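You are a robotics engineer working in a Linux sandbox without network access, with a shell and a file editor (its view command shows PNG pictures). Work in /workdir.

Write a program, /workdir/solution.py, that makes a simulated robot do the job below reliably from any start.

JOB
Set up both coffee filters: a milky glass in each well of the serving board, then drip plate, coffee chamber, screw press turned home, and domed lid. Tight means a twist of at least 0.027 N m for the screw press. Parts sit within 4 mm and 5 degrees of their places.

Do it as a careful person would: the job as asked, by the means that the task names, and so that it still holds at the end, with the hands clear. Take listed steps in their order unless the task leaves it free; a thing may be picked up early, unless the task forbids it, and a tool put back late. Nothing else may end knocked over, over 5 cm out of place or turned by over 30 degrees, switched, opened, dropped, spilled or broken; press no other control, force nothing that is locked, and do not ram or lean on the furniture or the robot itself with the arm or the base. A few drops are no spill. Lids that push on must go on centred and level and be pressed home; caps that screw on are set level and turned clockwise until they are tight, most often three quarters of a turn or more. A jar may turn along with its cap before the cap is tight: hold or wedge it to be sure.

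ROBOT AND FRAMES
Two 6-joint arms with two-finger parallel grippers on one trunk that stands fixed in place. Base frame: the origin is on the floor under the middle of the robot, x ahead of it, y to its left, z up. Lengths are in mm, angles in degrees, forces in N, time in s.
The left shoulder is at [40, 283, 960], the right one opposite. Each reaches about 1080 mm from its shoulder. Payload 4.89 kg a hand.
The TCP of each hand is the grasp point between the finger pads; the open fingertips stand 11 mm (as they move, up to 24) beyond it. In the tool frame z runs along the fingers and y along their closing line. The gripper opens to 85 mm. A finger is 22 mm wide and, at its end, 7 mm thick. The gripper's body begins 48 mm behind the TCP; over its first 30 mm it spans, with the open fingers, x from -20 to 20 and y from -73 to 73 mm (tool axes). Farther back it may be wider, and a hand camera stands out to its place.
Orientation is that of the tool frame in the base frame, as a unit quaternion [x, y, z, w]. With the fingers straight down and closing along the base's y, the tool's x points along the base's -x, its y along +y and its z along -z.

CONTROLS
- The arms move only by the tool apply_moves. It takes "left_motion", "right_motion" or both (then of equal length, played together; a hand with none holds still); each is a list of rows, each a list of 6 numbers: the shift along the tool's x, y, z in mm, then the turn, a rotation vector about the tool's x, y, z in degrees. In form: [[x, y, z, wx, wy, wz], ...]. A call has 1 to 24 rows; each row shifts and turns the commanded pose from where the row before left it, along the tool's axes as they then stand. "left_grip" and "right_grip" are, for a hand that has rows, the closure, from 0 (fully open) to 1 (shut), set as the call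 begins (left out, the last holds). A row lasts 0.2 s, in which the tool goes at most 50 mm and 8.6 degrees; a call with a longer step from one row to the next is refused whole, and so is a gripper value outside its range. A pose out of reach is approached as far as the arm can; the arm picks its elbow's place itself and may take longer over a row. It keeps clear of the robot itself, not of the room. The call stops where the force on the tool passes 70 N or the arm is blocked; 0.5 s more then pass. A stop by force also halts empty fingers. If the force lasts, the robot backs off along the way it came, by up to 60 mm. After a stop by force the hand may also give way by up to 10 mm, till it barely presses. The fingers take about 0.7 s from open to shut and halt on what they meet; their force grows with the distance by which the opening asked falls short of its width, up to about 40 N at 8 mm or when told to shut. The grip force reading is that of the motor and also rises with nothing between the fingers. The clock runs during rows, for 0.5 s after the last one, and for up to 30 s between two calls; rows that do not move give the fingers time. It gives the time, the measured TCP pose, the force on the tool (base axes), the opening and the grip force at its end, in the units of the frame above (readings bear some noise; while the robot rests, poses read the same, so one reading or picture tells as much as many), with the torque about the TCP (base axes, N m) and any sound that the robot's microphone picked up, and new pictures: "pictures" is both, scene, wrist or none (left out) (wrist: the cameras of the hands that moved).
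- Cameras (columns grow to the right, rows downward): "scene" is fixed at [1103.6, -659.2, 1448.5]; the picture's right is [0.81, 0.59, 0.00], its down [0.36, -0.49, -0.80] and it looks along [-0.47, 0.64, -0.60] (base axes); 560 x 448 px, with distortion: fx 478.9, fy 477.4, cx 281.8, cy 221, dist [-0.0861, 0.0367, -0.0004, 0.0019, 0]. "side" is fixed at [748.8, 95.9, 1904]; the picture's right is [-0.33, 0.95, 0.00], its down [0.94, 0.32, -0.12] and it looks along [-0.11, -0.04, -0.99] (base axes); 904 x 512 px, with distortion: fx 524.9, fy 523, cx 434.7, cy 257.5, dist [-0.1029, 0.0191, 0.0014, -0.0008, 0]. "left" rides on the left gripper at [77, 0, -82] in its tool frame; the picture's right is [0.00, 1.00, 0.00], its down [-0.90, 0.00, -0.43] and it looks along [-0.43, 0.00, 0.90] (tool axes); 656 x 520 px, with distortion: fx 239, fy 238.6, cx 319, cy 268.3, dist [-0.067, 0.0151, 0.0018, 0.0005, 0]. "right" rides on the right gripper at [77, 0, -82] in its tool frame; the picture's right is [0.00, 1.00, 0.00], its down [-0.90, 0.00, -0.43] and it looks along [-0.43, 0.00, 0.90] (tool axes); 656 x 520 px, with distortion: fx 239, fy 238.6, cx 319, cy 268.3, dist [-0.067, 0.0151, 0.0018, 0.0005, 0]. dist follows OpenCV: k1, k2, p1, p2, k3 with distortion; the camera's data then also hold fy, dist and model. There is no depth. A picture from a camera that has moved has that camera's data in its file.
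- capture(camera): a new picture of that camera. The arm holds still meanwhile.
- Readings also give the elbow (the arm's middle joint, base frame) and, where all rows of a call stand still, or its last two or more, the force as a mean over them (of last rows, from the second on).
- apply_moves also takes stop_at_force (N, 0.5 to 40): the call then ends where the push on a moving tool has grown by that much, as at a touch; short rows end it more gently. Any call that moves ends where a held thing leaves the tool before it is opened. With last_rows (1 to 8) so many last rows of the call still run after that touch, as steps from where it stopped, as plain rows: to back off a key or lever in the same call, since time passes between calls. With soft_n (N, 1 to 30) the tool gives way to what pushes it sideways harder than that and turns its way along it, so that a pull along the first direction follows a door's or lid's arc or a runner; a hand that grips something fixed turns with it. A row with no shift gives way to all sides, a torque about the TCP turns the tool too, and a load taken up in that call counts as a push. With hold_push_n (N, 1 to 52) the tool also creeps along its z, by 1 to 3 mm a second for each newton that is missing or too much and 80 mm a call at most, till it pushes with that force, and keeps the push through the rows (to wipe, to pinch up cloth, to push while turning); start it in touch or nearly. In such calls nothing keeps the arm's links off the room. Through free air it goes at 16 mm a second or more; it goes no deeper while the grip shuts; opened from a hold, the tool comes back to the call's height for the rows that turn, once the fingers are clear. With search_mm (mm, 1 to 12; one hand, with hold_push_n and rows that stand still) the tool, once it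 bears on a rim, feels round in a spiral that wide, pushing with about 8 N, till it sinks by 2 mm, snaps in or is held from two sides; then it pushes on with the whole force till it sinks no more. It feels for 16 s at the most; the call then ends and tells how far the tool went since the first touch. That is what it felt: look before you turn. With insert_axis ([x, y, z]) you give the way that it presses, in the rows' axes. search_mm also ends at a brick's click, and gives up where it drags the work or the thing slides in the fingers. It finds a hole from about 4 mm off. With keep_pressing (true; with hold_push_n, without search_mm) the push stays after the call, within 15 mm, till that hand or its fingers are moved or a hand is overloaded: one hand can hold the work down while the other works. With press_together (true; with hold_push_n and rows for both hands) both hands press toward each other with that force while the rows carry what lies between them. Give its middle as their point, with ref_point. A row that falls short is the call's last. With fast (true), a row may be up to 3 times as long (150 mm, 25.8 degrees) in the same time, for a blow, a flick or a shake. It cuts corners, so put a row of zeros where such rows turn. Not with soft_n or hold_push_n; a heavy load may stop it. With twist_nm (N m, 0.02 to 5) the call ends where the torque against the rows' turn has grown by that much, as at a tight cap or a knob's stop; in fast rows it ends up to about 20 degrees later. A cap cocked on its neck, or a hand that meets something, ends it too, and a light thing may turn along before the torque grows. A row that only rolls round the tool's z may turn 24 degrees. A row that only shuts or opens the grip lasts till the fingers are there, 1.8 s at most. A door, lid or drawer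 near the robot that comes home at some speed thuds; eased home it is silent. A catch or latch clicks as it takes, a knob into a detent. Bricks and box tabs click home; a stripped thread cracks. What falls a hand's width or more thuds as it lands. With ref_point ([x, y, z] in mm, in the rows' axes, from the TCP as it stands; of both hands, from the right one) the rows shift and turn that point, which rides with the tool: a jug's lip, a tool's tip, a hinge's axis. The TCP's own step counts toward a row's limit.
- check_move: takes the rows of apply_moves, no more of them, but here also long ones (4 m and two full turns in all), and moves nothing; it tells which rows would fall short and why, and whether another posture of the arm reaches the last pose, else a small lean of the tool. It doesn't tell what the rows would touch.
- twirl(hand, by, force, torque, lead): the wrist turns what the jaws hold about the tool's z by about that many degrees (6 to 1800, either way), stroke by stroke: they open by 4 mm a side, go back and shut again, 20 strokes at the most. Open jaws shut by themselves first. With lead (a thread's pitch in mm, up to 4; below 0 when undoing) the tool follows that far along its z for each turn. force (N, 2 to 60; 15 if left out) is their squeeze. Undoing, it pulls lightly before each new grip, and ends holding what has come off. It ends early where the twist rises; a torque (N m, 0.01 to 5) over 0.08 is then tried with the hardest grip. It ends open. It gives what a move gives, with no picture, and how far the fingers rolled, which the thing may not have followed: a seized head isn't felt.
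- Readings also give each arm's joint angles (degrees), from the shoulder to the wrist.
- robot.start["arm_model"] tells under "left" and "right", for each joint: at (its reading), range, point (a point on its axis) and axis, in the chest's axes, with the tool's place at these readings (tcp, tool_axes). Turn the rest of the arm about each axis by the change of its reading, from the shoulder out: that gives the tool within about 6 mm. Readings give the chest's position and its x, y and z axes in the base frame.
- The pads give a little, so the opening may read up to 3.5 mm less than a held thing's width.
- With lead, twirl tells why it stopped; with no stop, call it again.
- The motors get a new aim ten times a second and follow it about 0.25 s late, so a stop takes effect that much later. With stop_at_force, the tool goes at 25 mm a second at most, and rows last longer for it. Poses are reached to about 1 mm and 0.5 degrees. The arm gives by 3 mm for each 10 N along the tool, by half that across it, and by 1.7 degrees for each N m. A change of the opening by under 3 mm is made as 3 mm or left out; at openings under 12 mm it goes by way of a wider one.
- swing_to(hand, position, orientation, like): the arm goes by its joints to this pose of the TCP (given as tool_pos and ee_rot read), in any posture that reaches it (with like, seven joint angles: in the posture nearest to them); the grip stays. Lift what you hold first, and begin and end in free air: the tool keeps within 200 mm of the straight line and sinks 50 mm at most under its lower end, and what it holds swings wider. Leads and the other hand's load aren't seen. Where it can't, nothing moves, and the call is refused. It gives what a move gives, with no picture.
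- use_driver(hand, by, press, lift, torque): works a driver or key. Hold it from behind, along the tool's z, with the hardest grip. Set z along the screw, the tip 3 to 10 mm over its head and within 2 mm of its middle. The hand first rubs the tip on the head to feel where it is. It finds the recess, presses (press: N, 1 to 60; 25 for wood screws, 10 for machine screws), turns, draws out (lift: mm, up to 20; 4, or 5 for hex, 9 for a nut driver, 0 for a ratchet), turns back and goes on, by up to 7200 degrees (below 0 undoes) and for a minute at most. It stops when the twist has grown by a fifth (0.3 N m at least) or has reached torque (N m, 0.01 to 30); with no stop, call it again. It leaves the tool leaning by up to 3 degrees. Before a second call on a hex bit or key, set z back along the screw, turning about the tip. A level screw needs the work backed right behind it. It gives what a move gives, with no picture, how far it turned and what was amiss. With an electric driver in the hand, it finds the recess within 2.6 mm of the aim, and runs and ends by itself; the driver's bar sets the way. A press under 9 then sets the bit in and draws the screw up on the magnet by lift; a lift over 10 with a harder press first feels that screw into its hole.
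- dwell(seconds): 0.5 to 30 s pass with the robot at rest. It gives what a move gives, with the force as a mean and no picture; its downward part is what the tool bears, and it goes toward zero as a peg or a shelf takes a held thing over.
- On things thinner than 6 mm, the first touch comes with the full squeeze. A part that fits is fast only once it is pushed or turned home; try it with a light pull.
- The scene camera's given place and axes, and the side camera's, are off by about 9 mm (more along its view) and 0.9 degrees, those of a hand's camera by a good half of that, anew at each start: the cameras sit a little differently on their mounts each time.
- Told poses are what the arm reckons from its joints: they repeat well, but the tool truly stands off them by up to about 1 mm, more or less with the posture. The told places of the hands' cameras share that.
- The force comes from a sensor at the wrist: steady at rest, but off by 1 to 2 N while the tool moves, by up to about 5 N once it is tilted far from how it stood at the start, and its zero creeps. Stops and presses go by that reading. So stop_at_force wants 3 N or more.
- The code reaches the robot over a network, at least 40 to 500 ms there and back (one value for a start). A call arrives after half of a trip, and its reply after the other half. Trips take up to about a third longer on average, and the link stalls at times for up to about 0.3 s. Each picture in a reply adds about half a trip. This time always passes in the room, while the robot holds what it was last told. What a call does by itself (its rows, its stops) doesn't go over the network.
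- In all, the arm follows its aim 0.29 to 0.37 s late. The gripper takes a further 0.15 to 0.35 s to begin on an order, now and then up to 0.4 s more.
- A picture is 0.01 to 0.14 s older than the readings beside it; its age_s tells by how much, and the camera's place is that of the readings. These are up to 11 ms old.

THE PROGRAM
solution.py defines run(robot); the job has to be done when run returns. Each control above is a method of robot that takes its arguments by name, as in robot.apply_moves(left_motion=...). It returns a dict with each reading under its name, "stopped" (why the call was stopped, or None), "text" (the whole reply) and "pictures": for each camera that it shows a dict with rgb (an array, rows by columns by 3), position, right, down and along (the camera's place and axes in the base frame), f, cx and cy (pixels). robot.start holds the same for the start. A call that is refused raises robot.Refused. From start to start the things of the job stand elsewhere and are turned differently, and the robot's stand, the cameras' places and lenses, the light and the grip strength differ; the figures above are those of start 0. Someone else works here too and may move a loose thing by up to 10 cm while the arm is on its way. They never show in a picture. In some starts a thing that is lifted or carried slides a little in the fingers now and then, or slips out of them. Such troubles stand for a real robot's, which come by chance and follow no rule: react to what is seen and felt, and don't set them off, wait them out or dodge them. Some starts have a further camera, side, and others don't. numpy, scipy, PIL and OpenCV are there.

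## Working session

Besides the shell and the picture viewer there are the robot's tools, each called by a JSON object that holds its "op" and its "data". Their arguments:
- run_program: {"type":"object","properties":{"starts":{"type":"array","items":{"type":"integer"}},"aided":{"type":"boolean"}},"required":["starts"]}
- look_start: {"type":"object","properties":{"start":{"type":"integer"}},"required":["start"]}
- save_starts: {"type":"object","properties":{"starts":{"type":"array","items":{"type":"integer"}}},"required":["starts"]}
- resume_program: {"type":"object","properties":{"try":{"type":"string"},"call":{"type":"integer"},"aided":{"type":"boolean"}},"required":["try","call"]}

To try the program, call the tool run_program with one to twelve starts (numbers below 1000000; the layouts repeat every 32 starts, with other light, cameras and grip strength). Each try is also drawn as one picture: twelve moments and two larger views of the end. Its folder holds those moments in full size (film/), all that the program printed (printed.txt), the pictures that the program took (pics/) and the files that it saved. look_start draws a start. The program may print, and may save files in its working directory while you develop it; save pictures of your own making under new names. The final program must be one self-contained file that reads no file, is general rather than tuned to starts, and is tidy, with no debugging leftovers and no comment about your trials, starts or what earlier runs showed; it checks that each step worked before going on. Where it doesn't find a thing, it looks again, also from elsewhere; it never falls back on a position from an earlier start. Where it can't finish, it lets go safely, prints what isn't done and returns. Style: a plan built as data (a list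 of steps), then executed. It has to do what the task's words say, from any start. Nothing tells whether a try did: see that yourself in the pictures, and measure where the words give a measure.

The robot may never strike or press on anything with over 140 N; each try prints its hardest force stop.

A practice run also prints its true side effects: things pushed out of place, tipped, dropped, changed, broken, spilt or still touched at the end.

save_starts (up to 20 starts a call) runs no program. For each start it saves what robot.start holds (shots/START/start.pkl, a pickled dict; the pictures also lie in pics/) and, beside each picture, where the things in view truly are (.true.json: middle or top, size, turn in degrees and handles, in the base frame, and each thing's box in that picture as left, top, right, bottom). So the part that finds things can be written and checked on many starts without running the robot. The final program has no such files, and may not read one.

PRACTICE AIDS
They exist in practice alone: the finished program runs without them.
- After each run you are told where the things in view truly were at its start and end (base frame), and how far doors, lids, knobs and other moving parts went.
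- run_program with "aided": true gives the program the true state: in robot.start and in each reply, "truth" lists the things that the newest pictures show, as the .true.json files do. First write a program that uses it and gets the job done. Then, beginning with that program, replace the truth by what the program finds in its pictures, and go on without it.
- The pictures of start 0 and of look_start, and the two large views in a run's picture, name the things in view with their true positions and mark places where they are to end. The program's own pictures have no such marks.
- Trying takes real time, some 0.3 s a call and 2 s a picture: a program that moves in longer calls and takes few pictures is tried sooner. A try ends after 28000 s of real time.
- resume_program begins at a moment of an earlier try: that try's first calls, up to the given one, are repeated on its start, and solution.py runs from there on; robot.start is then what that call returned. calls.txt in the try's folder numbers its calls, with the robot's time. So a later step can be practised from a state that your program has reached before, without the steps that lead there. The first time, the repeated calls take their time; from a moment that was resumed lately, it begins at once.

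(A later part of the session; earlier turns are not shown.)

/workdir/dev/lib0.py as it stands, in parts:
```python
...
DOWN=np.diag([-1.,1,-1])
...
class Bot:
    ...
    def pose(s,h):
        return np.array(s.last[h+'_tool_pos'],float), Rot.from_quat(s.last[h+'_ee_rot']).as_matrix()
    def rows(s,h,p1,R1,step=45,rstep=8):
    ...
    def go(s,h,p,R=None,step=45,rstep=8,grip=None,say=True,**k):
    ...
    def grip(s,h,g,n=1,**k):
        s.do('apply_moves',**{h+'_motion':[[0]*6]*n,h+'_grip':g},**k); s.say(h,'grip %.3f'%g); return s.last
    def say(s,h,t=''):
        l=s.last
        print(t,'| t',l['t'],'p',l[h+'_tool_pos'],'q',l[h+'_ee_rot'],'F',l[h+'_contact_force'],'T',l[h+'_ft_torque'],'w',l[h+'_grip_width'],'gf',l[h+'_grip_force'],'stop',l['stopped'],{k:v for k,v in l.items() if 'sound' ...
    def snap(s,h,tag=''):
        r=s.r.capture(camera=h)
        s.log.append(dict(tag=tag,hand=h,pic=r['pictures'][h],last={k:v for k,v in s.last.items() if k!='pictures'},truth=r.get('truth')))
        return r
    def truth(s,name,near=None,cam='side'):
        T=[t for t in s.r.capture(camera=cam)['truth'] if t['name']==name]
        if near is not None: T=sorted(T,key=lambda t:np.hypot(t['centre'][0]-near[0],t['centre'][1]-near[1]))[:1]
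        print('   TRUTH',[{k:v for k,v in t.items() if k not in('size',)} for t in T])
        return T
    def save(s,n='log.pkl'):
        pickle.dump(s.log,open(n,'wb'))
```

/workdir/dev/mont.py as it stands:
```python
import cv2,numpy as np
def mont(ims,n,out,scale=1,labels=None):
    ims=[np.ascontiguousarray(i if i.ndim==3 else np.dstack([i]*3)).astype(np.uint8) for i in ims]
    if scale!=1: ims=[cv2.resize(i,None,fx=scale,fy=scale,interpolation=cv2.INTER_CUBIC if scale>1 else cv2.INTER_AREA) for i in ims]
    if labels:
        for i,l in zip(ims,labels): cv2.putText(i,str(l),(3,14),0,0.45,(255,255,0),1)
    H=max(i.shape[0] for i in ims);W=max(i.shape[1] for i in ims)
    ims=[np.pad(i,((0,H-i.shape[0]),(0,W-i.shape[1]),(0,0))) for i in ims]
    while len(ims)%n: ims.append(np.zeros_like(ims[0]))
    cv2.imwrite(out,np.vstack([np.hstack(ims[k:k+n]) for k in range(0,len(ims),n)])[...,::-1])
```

View /workdir/v/a.png

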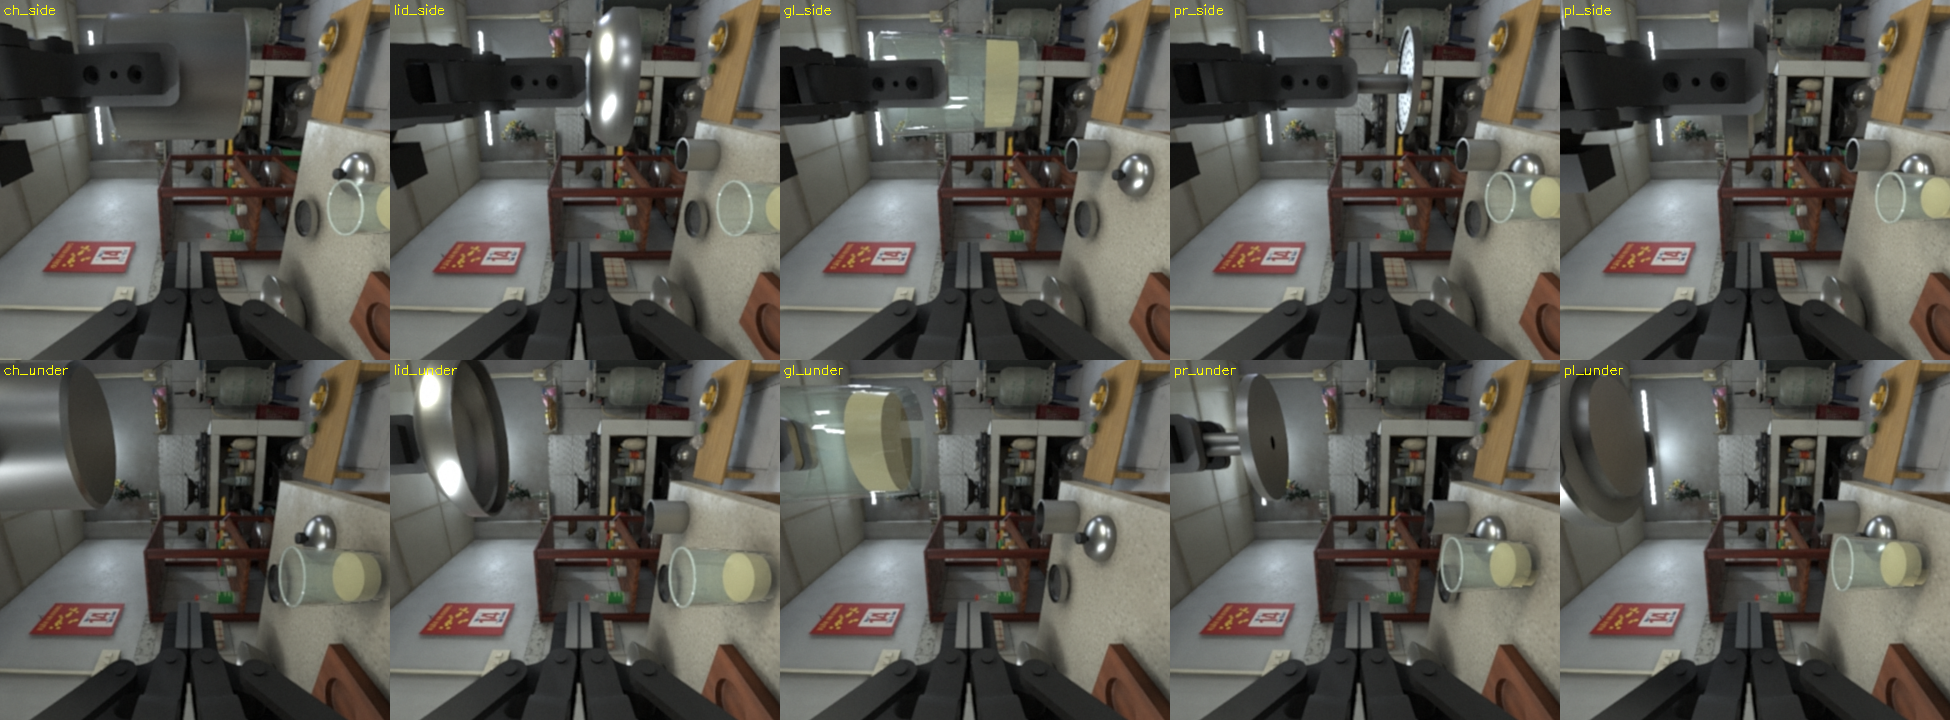

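View /workdir/v/b.png

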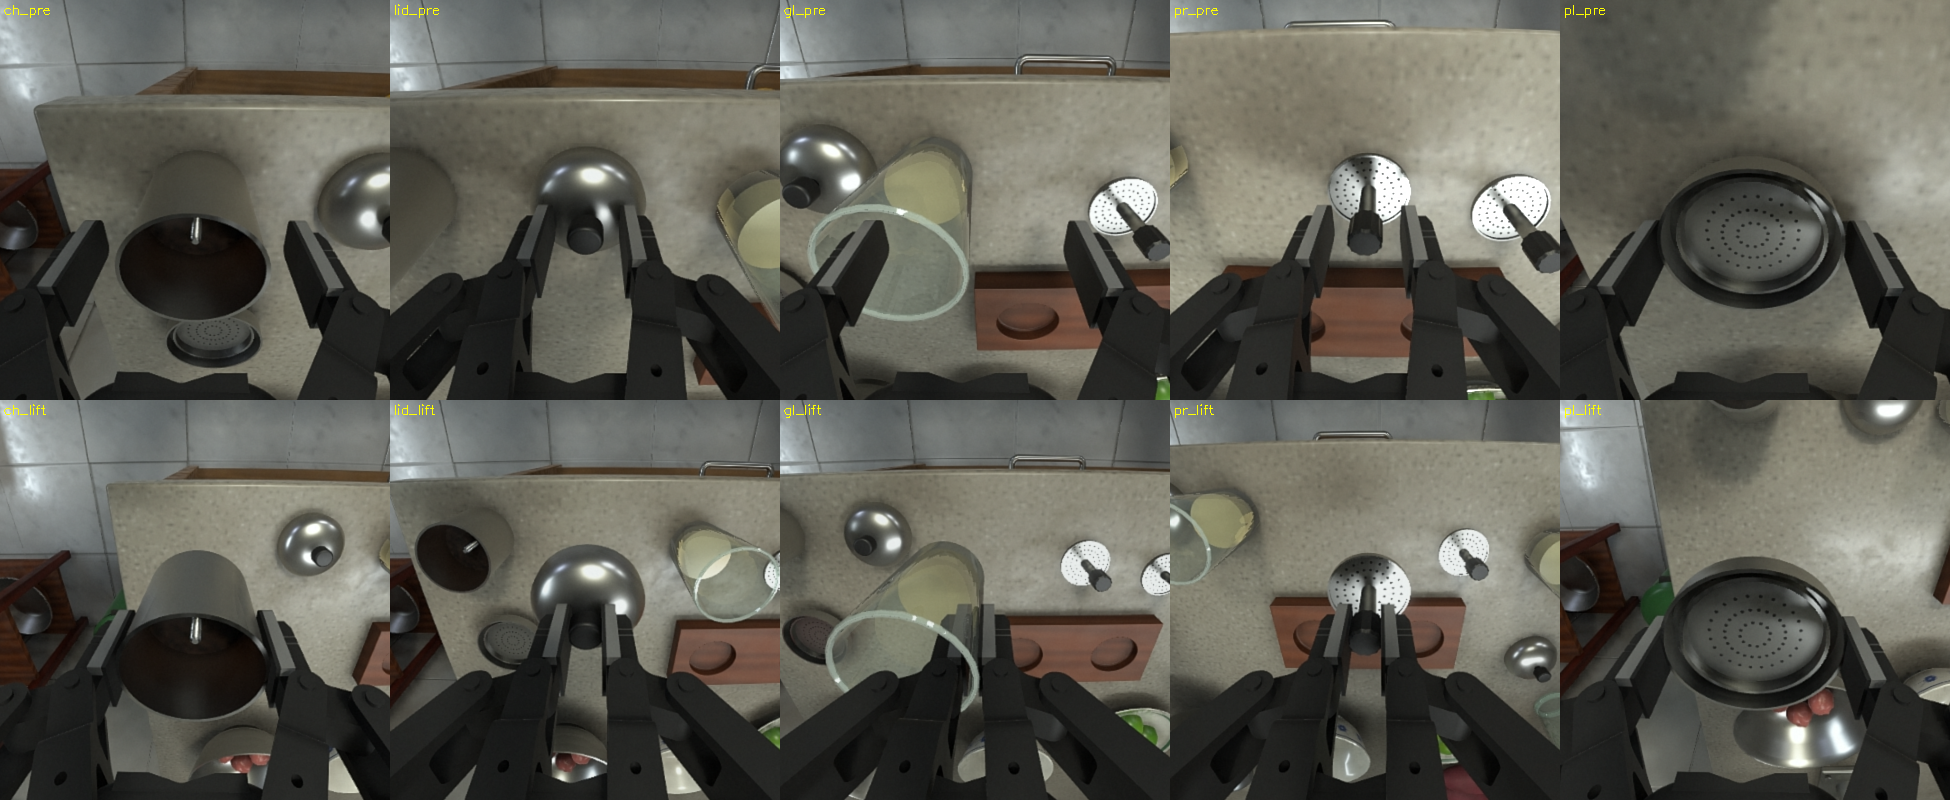

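```bash
cd /workdir; cat > dev/vis0.py <<'E'
import numpy as np, cv2, pickle
from scipy.spatial.transform import Rotation as Rot
from scipy.ndimage import map_coordinates
from scipy.optimize import least_squares
class View:
    def __init__(s,p):
        s.rgb=np.asarray(p['rgb']); s.c=np.array(p['position'],float)
        R=np.array([p['right'],p['down'],p['along']],float).T
        u,_,vt=np.linalg.svd(R); s.R=u@vt
        s.fx=p['f'];s.fy=p.get('fy',p['f']);s.cx=p['cx'];s.cy=p['cy'];s.k=np.array(p.get('dist',[0]*5),float)
    def pose(s,e):
        return s.c+s.R@e[:3], s.R@Rot.from_rotvec(np.radians(e[3:6])).as_matrix()
    def proj(s,P,e=np.zeros(6)):
        c,R=s.pose(e); q=(P-c)@R
        x=q[...,0]/q[...,2];y=q[...,1]/q[...,2]; r=x*x+y*y;k1,k2,p1,p2,k3=s.k
        d=1+r*(k1+r*(k2+r*k3))
        return np.stack([s.fx*(x*d+2*p1*x*y+p2*(r+2*x*x))+s.cx, s.fy*(y*d+p1*(r+2*y*y)+2*p2*x*y)+s.cy],-1)
    def ortho(s,c,z,half,res,e=np.zeros(6)):
        a=np.arange(-half,half+1e-6,res); X,Y=np.meshgrid(c[0]+a,c[1]+a,indexing='ij')
        uv=s.proj(np.stack([X,Y,X*0+z],-1),e).astype(np.float32)
        return cv2.remap(s.rgb,uv[...,0],uv[...,1],cv2.INTER_CUBIC)
def circle(c,r,z,n=90):
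    a=np.arange(n)*2*np.pi/n
    return np.stack([c[0]+r*np.cos(a),c[1]+r*np.sin(a),a*0+z],-1)
def crop(v,P,e,half,sc,curves,gamma=0.7):
    u=v.proj(np.array(P,float),e); x0=int(u[0]-half);y0=int(u[1]-half)
    M=np.array([[sc,0,-x0*sc],[0,sc,-y0*sc]],float)
    im=cv2.warpAffine(v.rgb,M,(2*half*sc,2*half*sc),flags=cv2.INTER_CUBIC)
    im=(255*(im/255.)**gamma).astype(np.uint8)
    for i,C in enumerate(curves):
        for p in v.proj(C,e):
            cv2.circle(im,(int((p[0]-x0)*sc*16),int((p[1]-y0)*sc*16)),16,[(255,0,0),(0,255,0),(0,128,255),(255,255,0),(255,0,255),(0,255,255)][i%6],-1,cv2.LINE_AA,4)
    return im
E
python3 - <<'E'
import pickle,sys;sys.path.insert(0,'dev')
from vis0 import *
from mont import *
L=pickle.load(open('runs/004_start0/log.pkl','rb'))
for l in L:
    g=[t['centre'] for t in l['truth'] if t['name']=='milky glass' and t['centre'][1]<0]
    print(l['tag'],l['last']['t'],g,end=' | ')
print()
# told mount
for h in ('left','right'):
  M=[]
  for l in L:
    if l['hand']!=h: continue
    v=View(l['pic']); R=Rot.from_quat(l['last'][h+'_ee_rot']).as_matrix(); p=np.array(l['last'][h+'_tool_pos'])
    M.append(np.r_[R.T@(v.c-p),(R.T@v.R).T.ravel()])
  print(h,np.round(np.mean(M,0),4),np.round(np.std(M,0),3))
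# calibrate with rims
L3=pickle.load(open('runs/003_start0/log.pkl','rb'))
V=[View(l['pic']) for l in L3]
def edges(v,C,e,span,mode):
    uv=v.proj(C,e); t=np.roll(uv,-1,0)-np.roll(uv,1,0); t/=np.linalg.norm(t,axis=1)[:,None]; n=np.c_[t[:,1],-t[:,0]]
    if np.mean(np.sum(n*(uv-uv.mean(0)),1))<0: n=-n
    s=np.arange(-span,span+.01,.25); P=uv[:,None]+n[:,None]*s[None,:,None]
    g=cv2.GaussianBlur(v.rgb.astype(np.float32).mean(2),(0,0),0.7)
    pr=map_coordinates(g,[P[...,1],P[...,0]],order=1)
    if mode=='ridge': d=pr
    else: d=np.gradient(np.log(pr+10),axis=1)*mode
    k=d.argmax(1); return P[np.arange(len(P)),k],n
obs=[(0,(704,-320),28.5,860,1),(1,(704,-320),28.5,860,1),(2,(704,-320),28.5,860,1),(3,(704,-320),28.5,860,1),(4,(704,-320),28.5,860,1),(14,(704,-320),28.5,860,1),
 (6,(715,-110),30,885,'ridge'),(7,(715,-110),30,885,'ridge'),(8,(715,-110),30,885,'ridge'),(3,(715,-110),30,885,'ridge'),(4,(715,-110),30,885,'ridge')]
x=np.r_[4,0,0,0,0,0,28.5,30.,860,885]
for span in (14,8,5,3,2,2):
    rr=lambda o,x:(x[6],x[8]) if o[4]==1 else (x[7],x[9])
    E=[edges(V[o[0]],circle(o[1],*rr(o,x)),x[:6],span,o[4]) for o in obs]
    def f(x): return np.concatenate([np.sum((V[o[0]].proj(circle(o[1],*rr(o,x)),x[:6])-q)*n,1) for o,(q,n) in zip(obs,E)]+[[(x[8]-860)*10]])
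    r=least_squares(f,x,loss='cauchy',f_scale=0.5); x=r.x; print(np.round(x,2),np.median(abs(r.fun)))
np.save('dev/e0.npy',x[:6])
E
```

```text
noise 2.8 [[715.0, -110.0, 842.0]] | noise 4.3 [[715.0, -110.0, 842.0]] | noise 5.8 [[715.0, -110.0, 842.0]] | noise 7.2 [[715.0, -110.0, 842.0]] | noise 8.6 [[715.0, -110.0, 842.0]] | noise 9.9 [[715.0, -110.0, 842.0]] | noise 11.1 [[715.0, -110.0, 842.0]] | fingers 12.8 [[715.0, -110.0, 842.0]] | fingers 14.6 [[715.0, -110.0, 842.0]] | fingers 16.3 [[715.0, -110.0, 842.0]] | fingers 18.0 [[715.0, -110.0, 842.0]] | fingers 19.7 [[715.0, -110.0, 842.0]] | fingers 21.9 [[715.0, -110.0, 842.0]] | ch_pre 32.7 [[715.0, -110.0, 842.0]] | ch_grip 35.2 [[715.0, -110.0, 842.0]] | ch_lift 37.3 [[715.0, -110.0, 842.0]] | ch_side 41.3 [[715.0, -110.0, 842.0]] | ch_under 42.8 [[715.0, -110.0, 842.0]] | lid_pre 58.2 [[715.0, -110.0, 842.0]] | lid_grip 59.9 [[715.0, -110.0, 842.0]] | lid_lift 62.0 [[715.0, -110.0, 842.0]] | lid_side 66.3 [[715.0, -110.0, 842.0]] | lid_under 67.8 [[715.0, -110.0, 842.0]] | gl_pre 84.1 [[711.0, -141.0, 843.0]] | gl_grip 86.4 [[715.0, -136.0, 843.0]] | gl_lift 88.3 [[714.0, -136.0, 921.0]] | gl_side 91.5 [[600.0, -46.0, 1056.0]] | gl_under 93.0 [[600.0, -45.0, 1056.0]] | pr_pre 108.2 [[714.0, -139.0, 842.0]] | pr_grip 110.0 [[714.0, -139.0, 842.0]] | pr_lift 111.9 [[714.0, -139.0, 842.0]] | pr_side 115.2 [[714.0, -139.0, 842.0]] | pr_under 116.8 [[714.0, -139.0, 842.0]] | pl_pre 133.8 [[714.0, -139.0, 842.0]] | pl_grip 136.1 [[714.0, -139.0, 842.0]] | pl_lift 138.4 [[714.0, -139.0, 842.0]] | pl_side 142.4 [[714.0, -139.0, 842.0]] | pl_under 144.1 [[714.0, -139.0, 842.0]] | 
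left [ 7.70004e+01  5.05000e-01 -8.15691e+01  1.00000e-03  1.00000e+00
  2.00000e-04 -9.02800e-01  1.00000e-03 -4.30100e-01 -4.30100e-01
  3.00000e-04  9.02800e-01] [0.283 0.313 0.317 0.001 0.    0.001 0.    0.001 0.001 0.001 0.001 0.   ]
right [ 7.60554e+01  2.20400e-01 -8.09930e+01 -1.00000e-03  1.00000e+00
  4.00000e-04 -9.02900e-01 -7.00000e-04 -4.29800e-01 -4.29800e-01
 -8.00000e-04  9.02900e-01] [0.153 0.11  0.192 0.001 0.    0.    0.    0.    0.    0.    0.    0.   ]
[ 6.7600e+00 -3.6000e+00  4.1200e+00 -5.0000e-01 -2.1000e-01 -9.0000e-02
  2.7730e+01  2.9160e+01  8.6000e+02  8.8331e+02] 0.45549339901024544
[ 6.6400e+00 -3.4900e+00  3.9700e+00 -4.7000e-01 -1.6000e-01 -5.0000e-02
  2.7990e+01  2.9240e+01  8.6000e+02  8.8343e+02] 0.3903867432798714
[ 6.6500e+00 -3.4900e+00  3.9800e+00 -4.6000e-01 -1.7000e-01 -6.0000e-02
  2.8010e+01  2.9250e+01  8.6000e+02  8.8339e+02] 0.43385581925503514
[ 6.6600e+00 -3.5800e+00  4.0000e+00 -4.9000e-01 -1.8000e-01 -6.0000e-02
  2.8020e+01  2.9240e+01  8.6000e+02  8.8336e+02] 0.3538707837198768
[ 6.6800e+00 -3.5800e+00  4.0200e+00 -5.0000e-01 -1.9000e-01 -6.0000e-02
  2.8010e+01  2.9230e+01  8.6000e+02  8.8338e+02] 0.3687148876478351
[ 6.6800e+00 -3.5900e+00  4.0300e+00 -5.0000e-01 -1.9000e-01 -6.0000e-02
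  2.8010e+01  2.9240e+01  8.6000e+02  8.8338e+02] 0.45749096984898985
```

```bash
cd /workdir; python3 - <<'E'
import pickle,sys;sys.path.insert(0,'dev')
from vis0 import *
from mont import *
e=np.load('dev/e0.npy')
L3=pickle.load(open('runs/003_start0/log.pkl','rb')); V=[View(l['pic']) for l in L3]
L=pickle.load(open('runs/004_start0/log.pkl','rb')); W={l['tag']:View(l['pic']) for l in L}
ims=[]
c=(834,-310)
cur=[circle(c,39.5,819,40),circle(c,37.5,819,40),circle(c,33,812,40),circle(c,39.5,808,40)]
ims+= [crop(v,(*c,812),e,h,s,cur) for v,h,s in ((V[12],80,4),(V[13],80,4),(W['pl_pre'],107,3))]
c=(740,-4)
cur=[circle(c,25,803,40),circle(c,8,847,16),circle(c,8,833,16),circle(c,25,800,40)]
ims+= [crop(v,(*c,820),e,h,s,cur) for v,h,s in ((V[9],53,6),(V[10],53,6),(V[16],107,3))]
mont(ims,3,'v/a.png')
ims=[]
c=(709,-213)
cur=[circle(c,34,806,40),circle(c,8,837,16),circle(c,8,825,16)]
ims+= [crop(v,(*c,815),e,h,s,cur) for v,h,s in ((V[3],64,5),(V[4],64,5),(V[14],80,4))]
c=(855,-62.5)
cur=[circle(c,26,818,40),circle(c,26,808,40)]
ims+= [crop(v,(*c,815),e,h,s,cur) for v,h,s in ((V[15],64,5),(V[16],64,5))]
c=(715,-110)
cur=[circle(c,31,885,40),circle(c,24,800,40),circle(c,23,822,40)]
ims+= [crop(v,(*c,835),e,h,s,cur) for v,h,s in ((V[8],80,4),)]
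mont(ims,3,'v/b.png')
E
```

```text
(no output)
```

View /workdir/v/a.png

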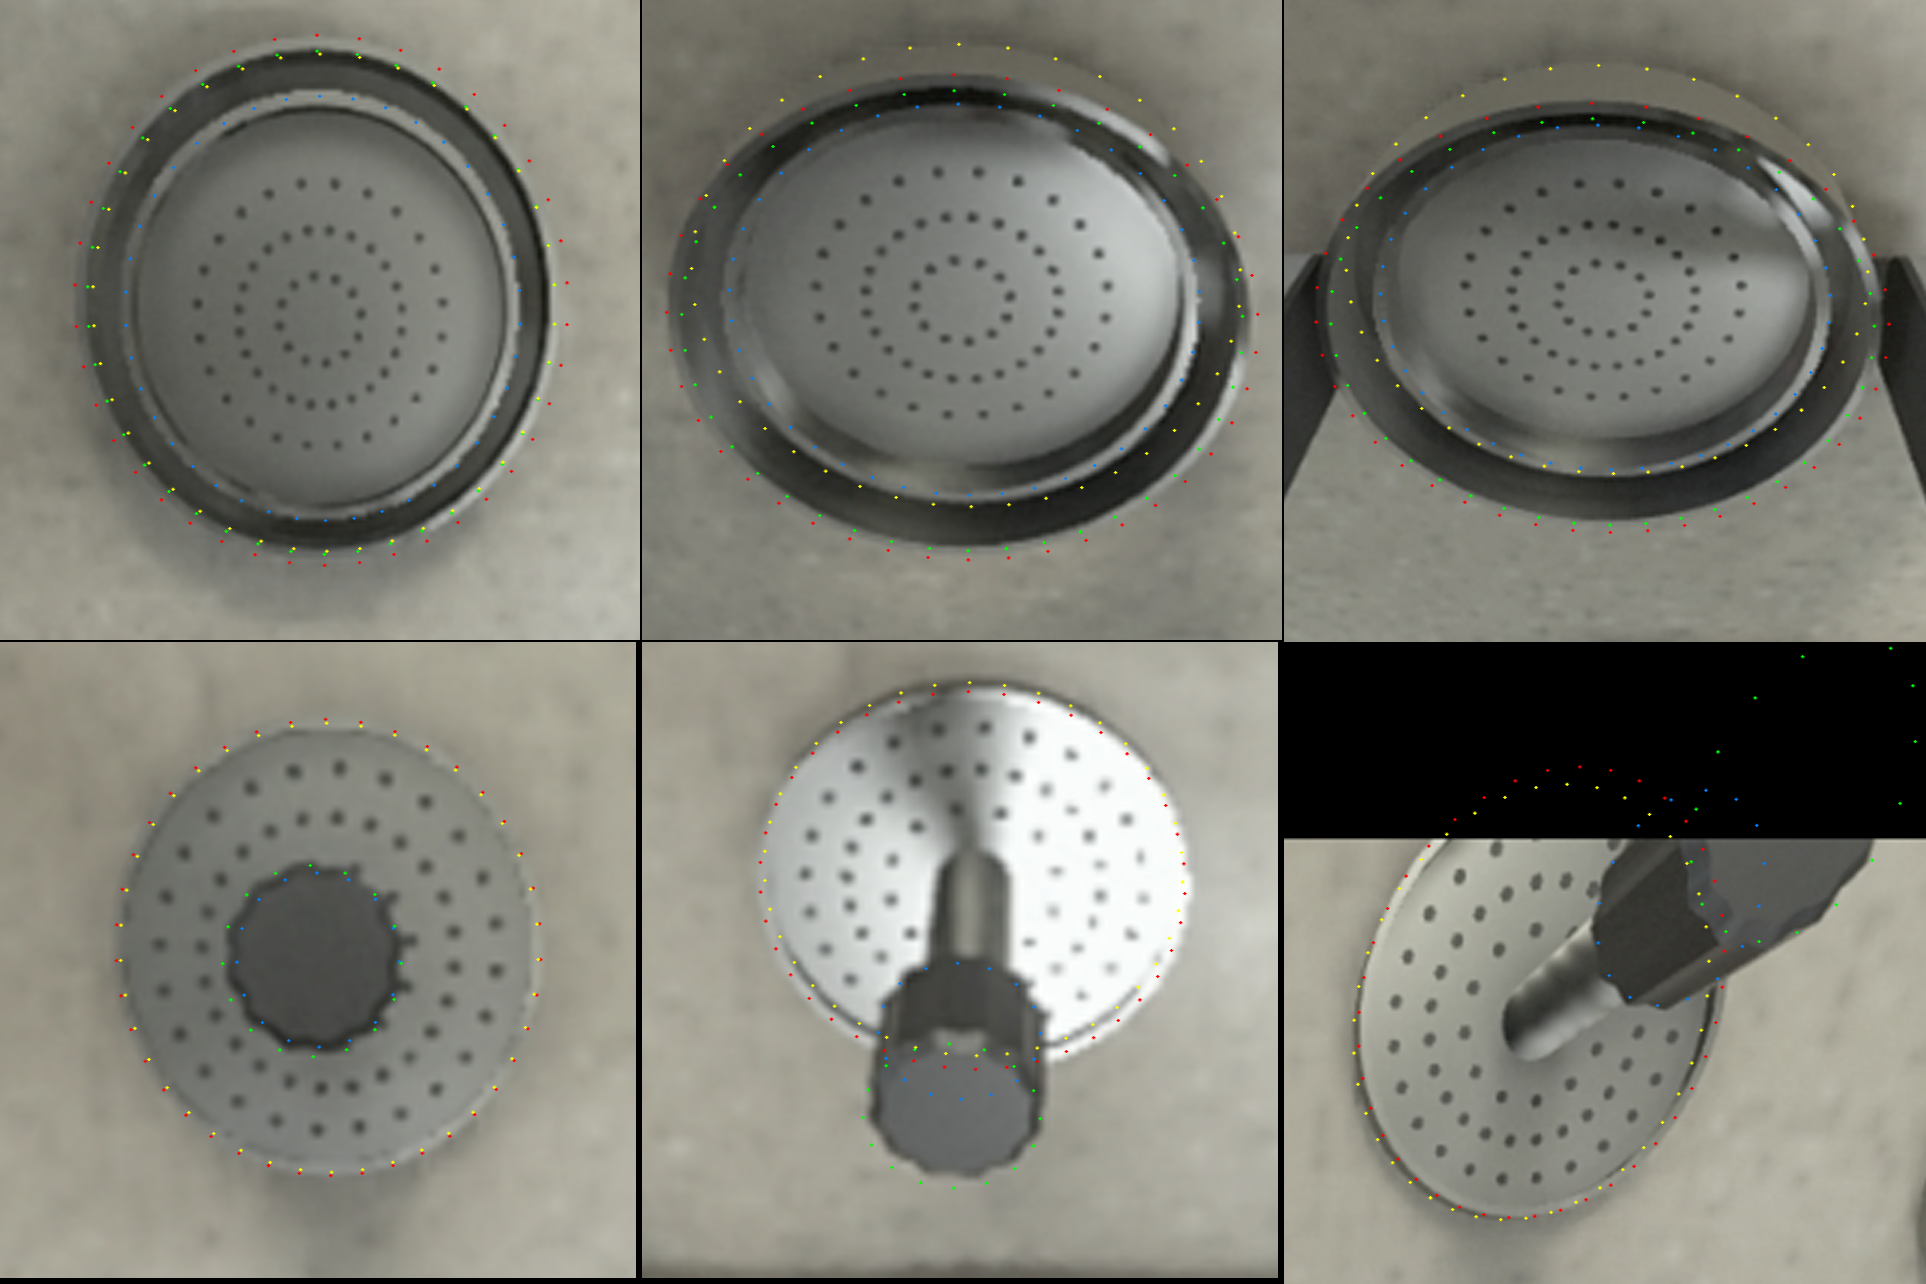

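View /workdir/v/b.png

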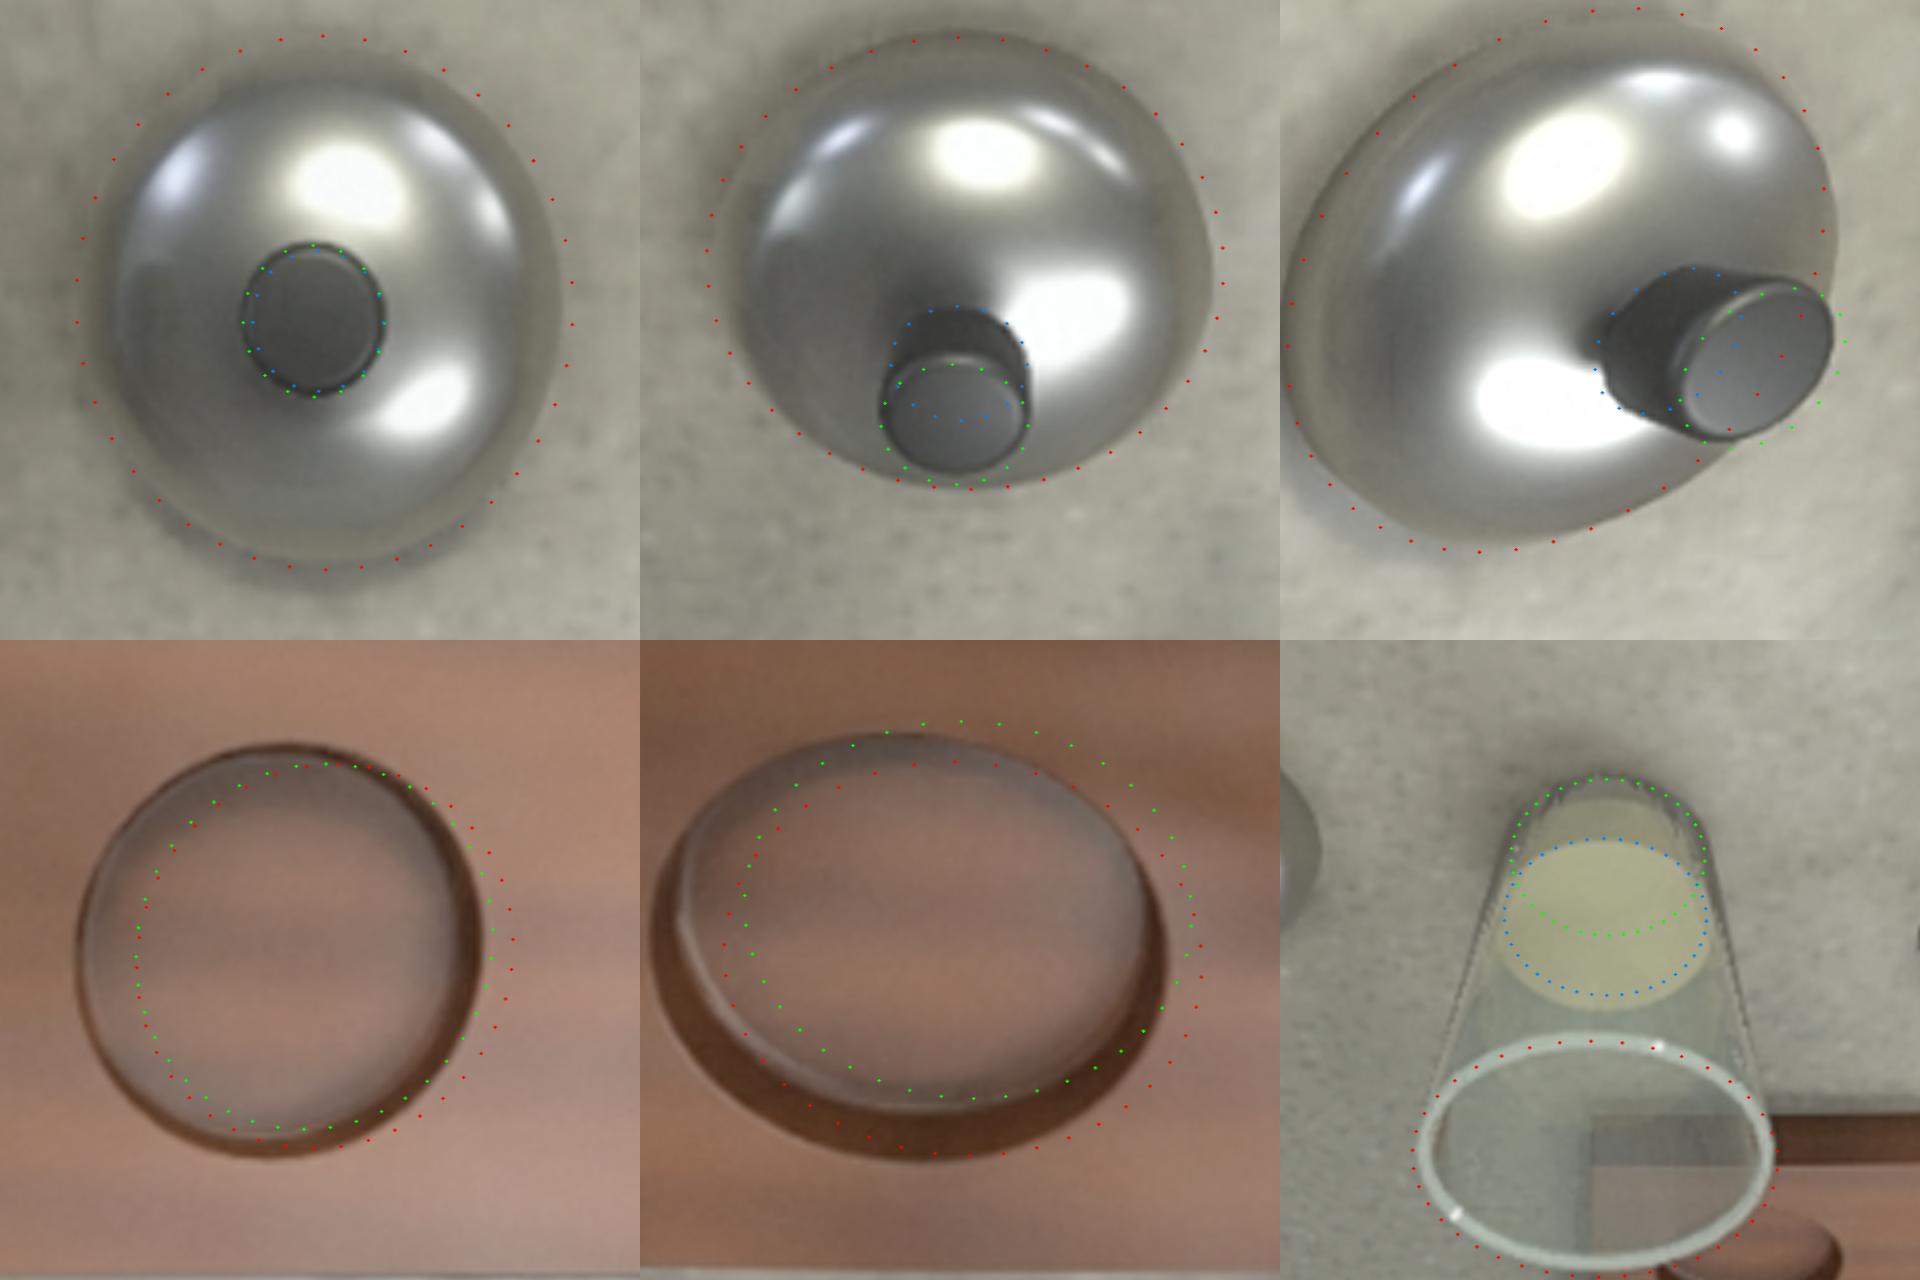

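```bash
cd /workdir; cat >> dev/vis0.py <<'E'
def edges(v,C,e,span,mode,sig=0.7):
    uv=v.proj(C,e); t=np.roll(uv,-1,0)-np.roll(uv,1,0); t/=np.linalg.norm(t,axis=1)[:,None]; n=np.c_[t[:,1],-t[:,0]]
    if np.mean(np.sum(n*(uv-uv.mean(0)),1))<0: n=-n
    s=np.arange(-span,span+.01,.1); P=uv[:,None]+n[:,None]*s[None,:,None]
    g=cv2.GaussianBlur(v.rgb.astype(np.float32).mean(2),(0,0),sig)
    pr=map_coordinates(g,[P[...,1],P[...,0]],order=3)
    if mode=='ridge': d=pr
    elif mode==0: d=abs(np.gradient(pr,axis=1))
    else: d=np.gradient(pr,axis=1)*mode
    k=d.argmax(1); return P[np.arange(len(P)),k],n
def fitc(Vs,e,x,mode,spans=(5,3,2,1.5,1.5)):
    x=np.array(x,float)
    for span in spans:
        E=[edges(v,circle(x[:2],x[2],x[3]),e,span,mode) for v in Vs]
        f=lambda x:np.concatenate([np.sum((v.proj(circle(x[:2],x[2],x[3]),e)-q)*n,1) for v,(q,n) in zip(Vs,E)])
        r=least_squares(f,x,loss='cauchy',f_scale=0.3); x=r.x
    return np.round(x,2),round(np.median(abs(r.fun)),2)
E
python3 - <<'E'
import pickle,sys;sys.path.insert(0,'dev')
from vis0 import *
np.set_printoptions(suppress=True)
e=np.load('dev/e0.npy')
L3=pickle.load(open('runs/003_start0/log.pkl','rb')); V=[View(l['pic']) for l in L3]
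S=lambda *i:[V[k] for k in i]
print('well1',fitc(S(15,16,9,6,3),e,(855,-69,28,818),1))
print('well2',fitc(S(15,16,9,6,3),e,(855,49,28,818),1))
print('ch in',fitc(S(0,1,2,3,4,14),e,(704,-320,28,860),1))
print('ch out',fitc(S(0,1,2,3,4,14),e,(704,-320,30,860),0,(1.5,1.5,1)))
print('glass',fitc(S(6,7,8,3,4),e,(715,-110,29.3,883.5),'ridge'))
print('glass o',fitc(S(6,7,8,3,4),e,(715,-110,30.5,883.5),-1,(2,2,1.5)))
print('glass i',fitc(S(6,7,8,3,4),e,(715,-110,28,883.5),1,(2,2,1.5)))
print('milk',fitc(S(6,7,8,3,4,1,2),e,(715,-110,24,824),0,(3,2,2,1.5)))
print('plate in',fitc(S(12,13,14,0,1,6),e,(834,-310,37.5,818),1,(3,2,1.5)))
print('plate ring',fitc(S(12,13,14,0,1),e,(834,-310,33,812),-1,(3,2,1.5)))
print('lidknob',fitc(S(3,4,14,0,1,6),e,(709,-213,8,835),1,(3,2,1.5)))
print('prknob',fitc(S(9,10,17,6),e,(740,-4,8,845),1,(3,2,1.5)))
print('prdisc',fitc(S(9,10,17,6,7),e,(740,-4,25,803),0,(2,2,1.5)))
E
```

```text
well1 (array([854.83, -68.86,  28.5 , 816.85]), np.float64(0.2))
well2 (array([855.04,  47.12,  28.53, 816.66]), np.float64(0.2))
ch in (array([ 704.17, -320.07,   28.34,  859.84]), np.float64(0.2))
ch out (array([ 704.07, -319.86,   30.08,  859.98]), np.float64(0.36))
glass (array([ 714.88, -110.05,   29.22,  883.39]), np.float64(0.29))
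glass o (array([ 714.82, -109.96,   30.49,  883.3 ]), np.float64(0.52))
glass i (array([ 714.94, -110.11,   28.01,  883.06]), np.float64(0.61))
milk (array([ 715.03, -110.31,   24.58,  825.24]), np.float64(0.2))
plate in (array([ 833.47, -310.7 ,   37.32,  819.01]), np.float64(0.22))
plate ring (array([ 833.5 , -310.63,   32.97,  814.09]), np.float64(0.2))
lidknob (array([ 708.82, -213.04,    8.68,  834.26]), np.float64(0.62))
prknob (array([739.91,  -3.44,   8.61, 843.52]), np.float64(0.71))
prdisc (array([740.28,  -3.75,  24.99, 801.17]), np.float64(0.48))
```

```bash
cd /workdir && python3 - <<'E'
s=open('dev/lib0.py').read()
s=s.replace("""        print(t,'| t',l['t'],'p',l[h+'_tool_pos'],'q',l[h+'_ee_rot'],'F',l[h+'_contact_force'],'T',l[h+'_ft_torque'],'w',l[h+'_grip_width'],'gf',l[h+'_grip_force'],'stop',l['stopped'],{k:v for k,v in l.items() if 'sound' in k or 'heard' in k} or '')""",
"""        ex={k:v for k,v in l.items() if not k.startswith(('left','right','chest')) and k not in('t','text','stopped','truth','pictures','arm_model')}
        print(t,'|',l['t'],'p',l[h+'_tool_pos'],'F',l[h+'_contact_force'],'Tz',l[h+'_ft_torque'][2],'w',l[h+'_grip_width'],'j',l[h+'_joint angles'][3],l[h+'_joint angles'][6],(l['stopped'] or '')[:75],ex or '')""")
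s=s.replace("print('   TRUTH',[{k:v for k,v in t.items() if k not in('size',)} for t in T])","print('   TRUTH',[list(t.values()) for t in T])")
open('dev/lib0.py','w').write(s)
E
cat > dev/e3.py <<'E'
def run(robot):
    b=Bot(robot)
    h='right'
    W=(855,-68)
    T=[('milky glass',(715,-110),875,0,815),('drip plate',(834,-310),817,0,895),('coffee chamber',(704,-320),855,0,915),('screw press',(740,-4),854,0.6,945)]
    try:
      for n,(x,y),z,g,top in T:
        b.go(h,[x,y,930],DOWN,grip=g,say=False)
        for k in range(2):
            x,y=b.truth(n,(x,y),h)[0]['centre'][:2]
            b.go(h,[x,y,max(z+45,905) if k else 925],DOWN,say=False)
        b.go(h,[x,y,z],step=25,stop_at_force=8)
        b.grip(h,1)
        zc=max(top+20,900)+z-800
        b.go(h,[x,y,zc],step=25,say=False)
        b.go(h,[*W,zc],step=30)
        b.snap(h,n+'_over')
        b.truth(n,W,h)
        b.go(h,[*W,top+z-800+8],step=30)
        b.go(h,[*W,top+z-800-32],step=2,stop_at_force=4)
        b.truth(n,W,h)
        b.snap(h,n+'_down')
        if n=='screw press': break
        b.grip(h,g)
        b.go(h,[*W,zc],DOWN,say=False)
        b.truth(n,W,h)
        b.go(h,[W[0]-60,W[1],zc],DOWN,say=False)
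        b.snap(h,n+'_after')
        b.go(h,[W[0]-120,W[1],zc],DOWN,say=False)
    finally:
      b.save()
E
cat dev/lib0.py dev/e3.py > solution.py
```

```text
(no output)
```

{"op": "run_program", "data": {"starts": [0], "aided": true}}

```text
start 0: the program ran to its end; ended at 100 s after 78 calls; force stops 0; side effects: filter press is still touched; picture: runs/005_start0/film.png
truly, at the start (base frame, mm): milky glass middle [752.0, 178.0, 842.0], turned -2.0 degrees; drip plate middle [885.0, 375.0, 809.0], turned 99.0 degrees; coffee chamber middle [722.0, 335.0, 830.0], turned -16.0 degrees; domed lid middle [899.0, 199.0, 818.0], turned 177.0 degrees; milky glass middle [715.0, -110.0, 842.0], turned -57.0 degrees; drip plate middle [834.0, -310.0, 809.0], turned 38.0 degrees; coffee chamber middle [704.0, -320.0, 830.0], turned -93.0 degrees; domed lid middle [709.0, -213.0, 818.0], turned 77.0 degrees; screw press middle [740.0, -4.0, 823.0], turned 11.0 degrees; screw press middle [753.0, 88.0, 823.0], turned 11.0 degrees; serving board middle [855.0, -10.0, 809.0], turned -90.0 degrees
truly, at the end (base frame, mm): milky glass middle [752.0, 178.0, 842.0], turned -2.0 degrees; drip plate middle [885.0, 375.0, 809.0], turned 99.0 degrees; coffee chamber middle [722.0, 335.0, 830.0], turned -16.0 degrees; domed lid middle [899.0, 199.0, 818.0], turned 177.0 degrees; milky glass middle [855.0, -68.0, 850.0], turned -57.0 degrees; drip plate middle [854.0, -67.0, 896.0], turned 37.0 degrees; coffee chamber middle [855.0, -68.0, 925.0], turned -93.0 degrees; domed lid middle [709.0, -213.0, 818.0], turned 77.0 degrees; screw press middle [855.0, -68.0, 945.0], turned 11.0 degrees; screw press middle [753.0, 88.0, 823.0], turned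 11.0 degrees; serving board middle [855.0, -10.0, 809.0], turned -90.0 degrees; mixing bowl middle [1050.0, -80.0, 827.0], turned -90.0 degrees; lime half middle [1009.0, 110.0, 820.0], turned -90.0 degrees; lime half middle [1040.0, 77.0, 821.0], turned 0.0 degrees; utensil drawer middle [853.0, -30.0, 689.0], slid to 0.0 (shut 0.0, open 315.0); pork piece middle [1022.0, -260.0, 824.0], turned -90.0 degrees
truly, parts that move: utensil drawer slides from 0 (shut) to 315 (open) mm: 0 at the start, 0 to 0 on the way, 0 at the end
UTH [['drip plate', [855.0, -67.0, 896.0], [79.0, 79.0, 19.0], 37.0, 0, [887.0, 906.0]]]
   TRUTH [['coffee chamber', [704.0, -320.0, 830.0], [60.0, 60.0, 60.0], -93.0, 0, [800.0, 860.0]]]
   TRUTH [['coffee chamber', [704.0, -320.0, 830.0], [60.0, 60.0, 60.0], -93.0, 0, [800.0, 860.0]]]
go [ 704. -320.  855.] | 60.2 p [704.5, -320.1, 853.8] F [0.1, -0.2, 0.4] Tz -0.01 w 85.1 j 94.4 -3.0  
grip 1.000 | 62.4 p [704.6, -320.1, 854.1] F [0.0, -0.4, 0.3] Tz 0.0 w 60.5 j 94.5 -3.0  
go [855 -68 990] | 67.7 p [855.6, -67.9, 990.3] F [0.0, 0.2, -0.6] Tz 0.02 w 60.5 j 18.2 15.1  
   TRUTH [['coffee chamber', [855.0, -68.0, 966.0], [60.0, 60.0, 60.0], -93.0, 0, [936.0, 996.0]]]
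go [855 -68 978] | 69.3 p [854.7, -68.5, 977.7] F [0.2, -0.3, -0.3] Tz 0.01 w 60.5 j 22.2 15.0  
go [855 -68 938] | 73.4 p [855.7, -68.0, 949.0] F [0.0, 0.0, 0.2] Tz 0.0 w 60.5 j 27.4 15.0 stopped in row 17 (right hand): the force on the tool changed by as much as {'stopped in row 17 (right hand)': "the force on the tool changed by as much as was asked; the commanded pose now lies on the row's line, as far along as the tool got"}
   TRUTH [['coffee chamber', [855.0, -68.0, 925.0], [60.0, 60.0, 60.0], -93.0, 0, [895.0, 955.0]]]
grip 0.000 | 76.4 p [854.8, -68.6, 948.8] F [0.4, 0.0, 0.4] Tz 0.02 w 85.1 j 28.0 15.0  
   TRUTH [['coffee chamber', [855.0, -68.0, 925.0], [60.0, 60.0, 60.0], -93.0, 0, [895.0, 955.0]]]
   TRUTH [['screw press', [740.0, -4.0, 823.0], [50.0, 50.0, 47.0], 11.0, 0, [800.0, 847.0]]]
   TRUTH [['screw press', [740.0, -4.0, 823.0], [50.0, 50.0, 47.0], 11.0, 0, [800.0, 847.0]]]
go [740.  -4. 854.] | 87.4 p [739.6, -3.6, 855.0] F [0.6, 0.2, 0.4] Tz 0.01 w 33.7 j 62.6 21.9  
grip 1.000 | 89.0 p [739.6, -3.5, 855.2] F [0.3, 0.3, 0.7] Tz 0.01 w 16.1 j 62.6 21.9  
go [ 855  -68 1019] | 93.2 p [854.3, -68.0, 1019.1] F [0.0, 0.4, -0.2] Tz -0.01 w 16.1 j 5.5 15.1  
   TRUTH [['screw press', [854.0, -68.0, 988.0], [50.0, 50.0, 47.0], 11.0, 0, [964.0, 1011.0]]]
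go [ 855  -68 1007] | 94.7 p [854.9, -67.9, 1008.1] F [0.0, -0.2, 0.1] Tz 0.0 w 16.1 j 12.8 15.1  
go [855 -68 967] | 99.2 p [854.5, -67.9, 976.7] F [0.0, 0.2, 1.2] Tz 0.01 w 16.1 j 22.5 15.1 stopped in row 19 (right hand): the force on the tool changed by as much as {'stopped in row 19 (right hand)': "the force on the tool changed by as much as was asked; the commanded pose now lies on the row's line, as far along as the tool got"}
   TRUTH [['screw press', [855.0, -68.0, 945.0], [50.0, 50.0, 47.0], 11.0, 0, [921.0, 969.0]]]
```

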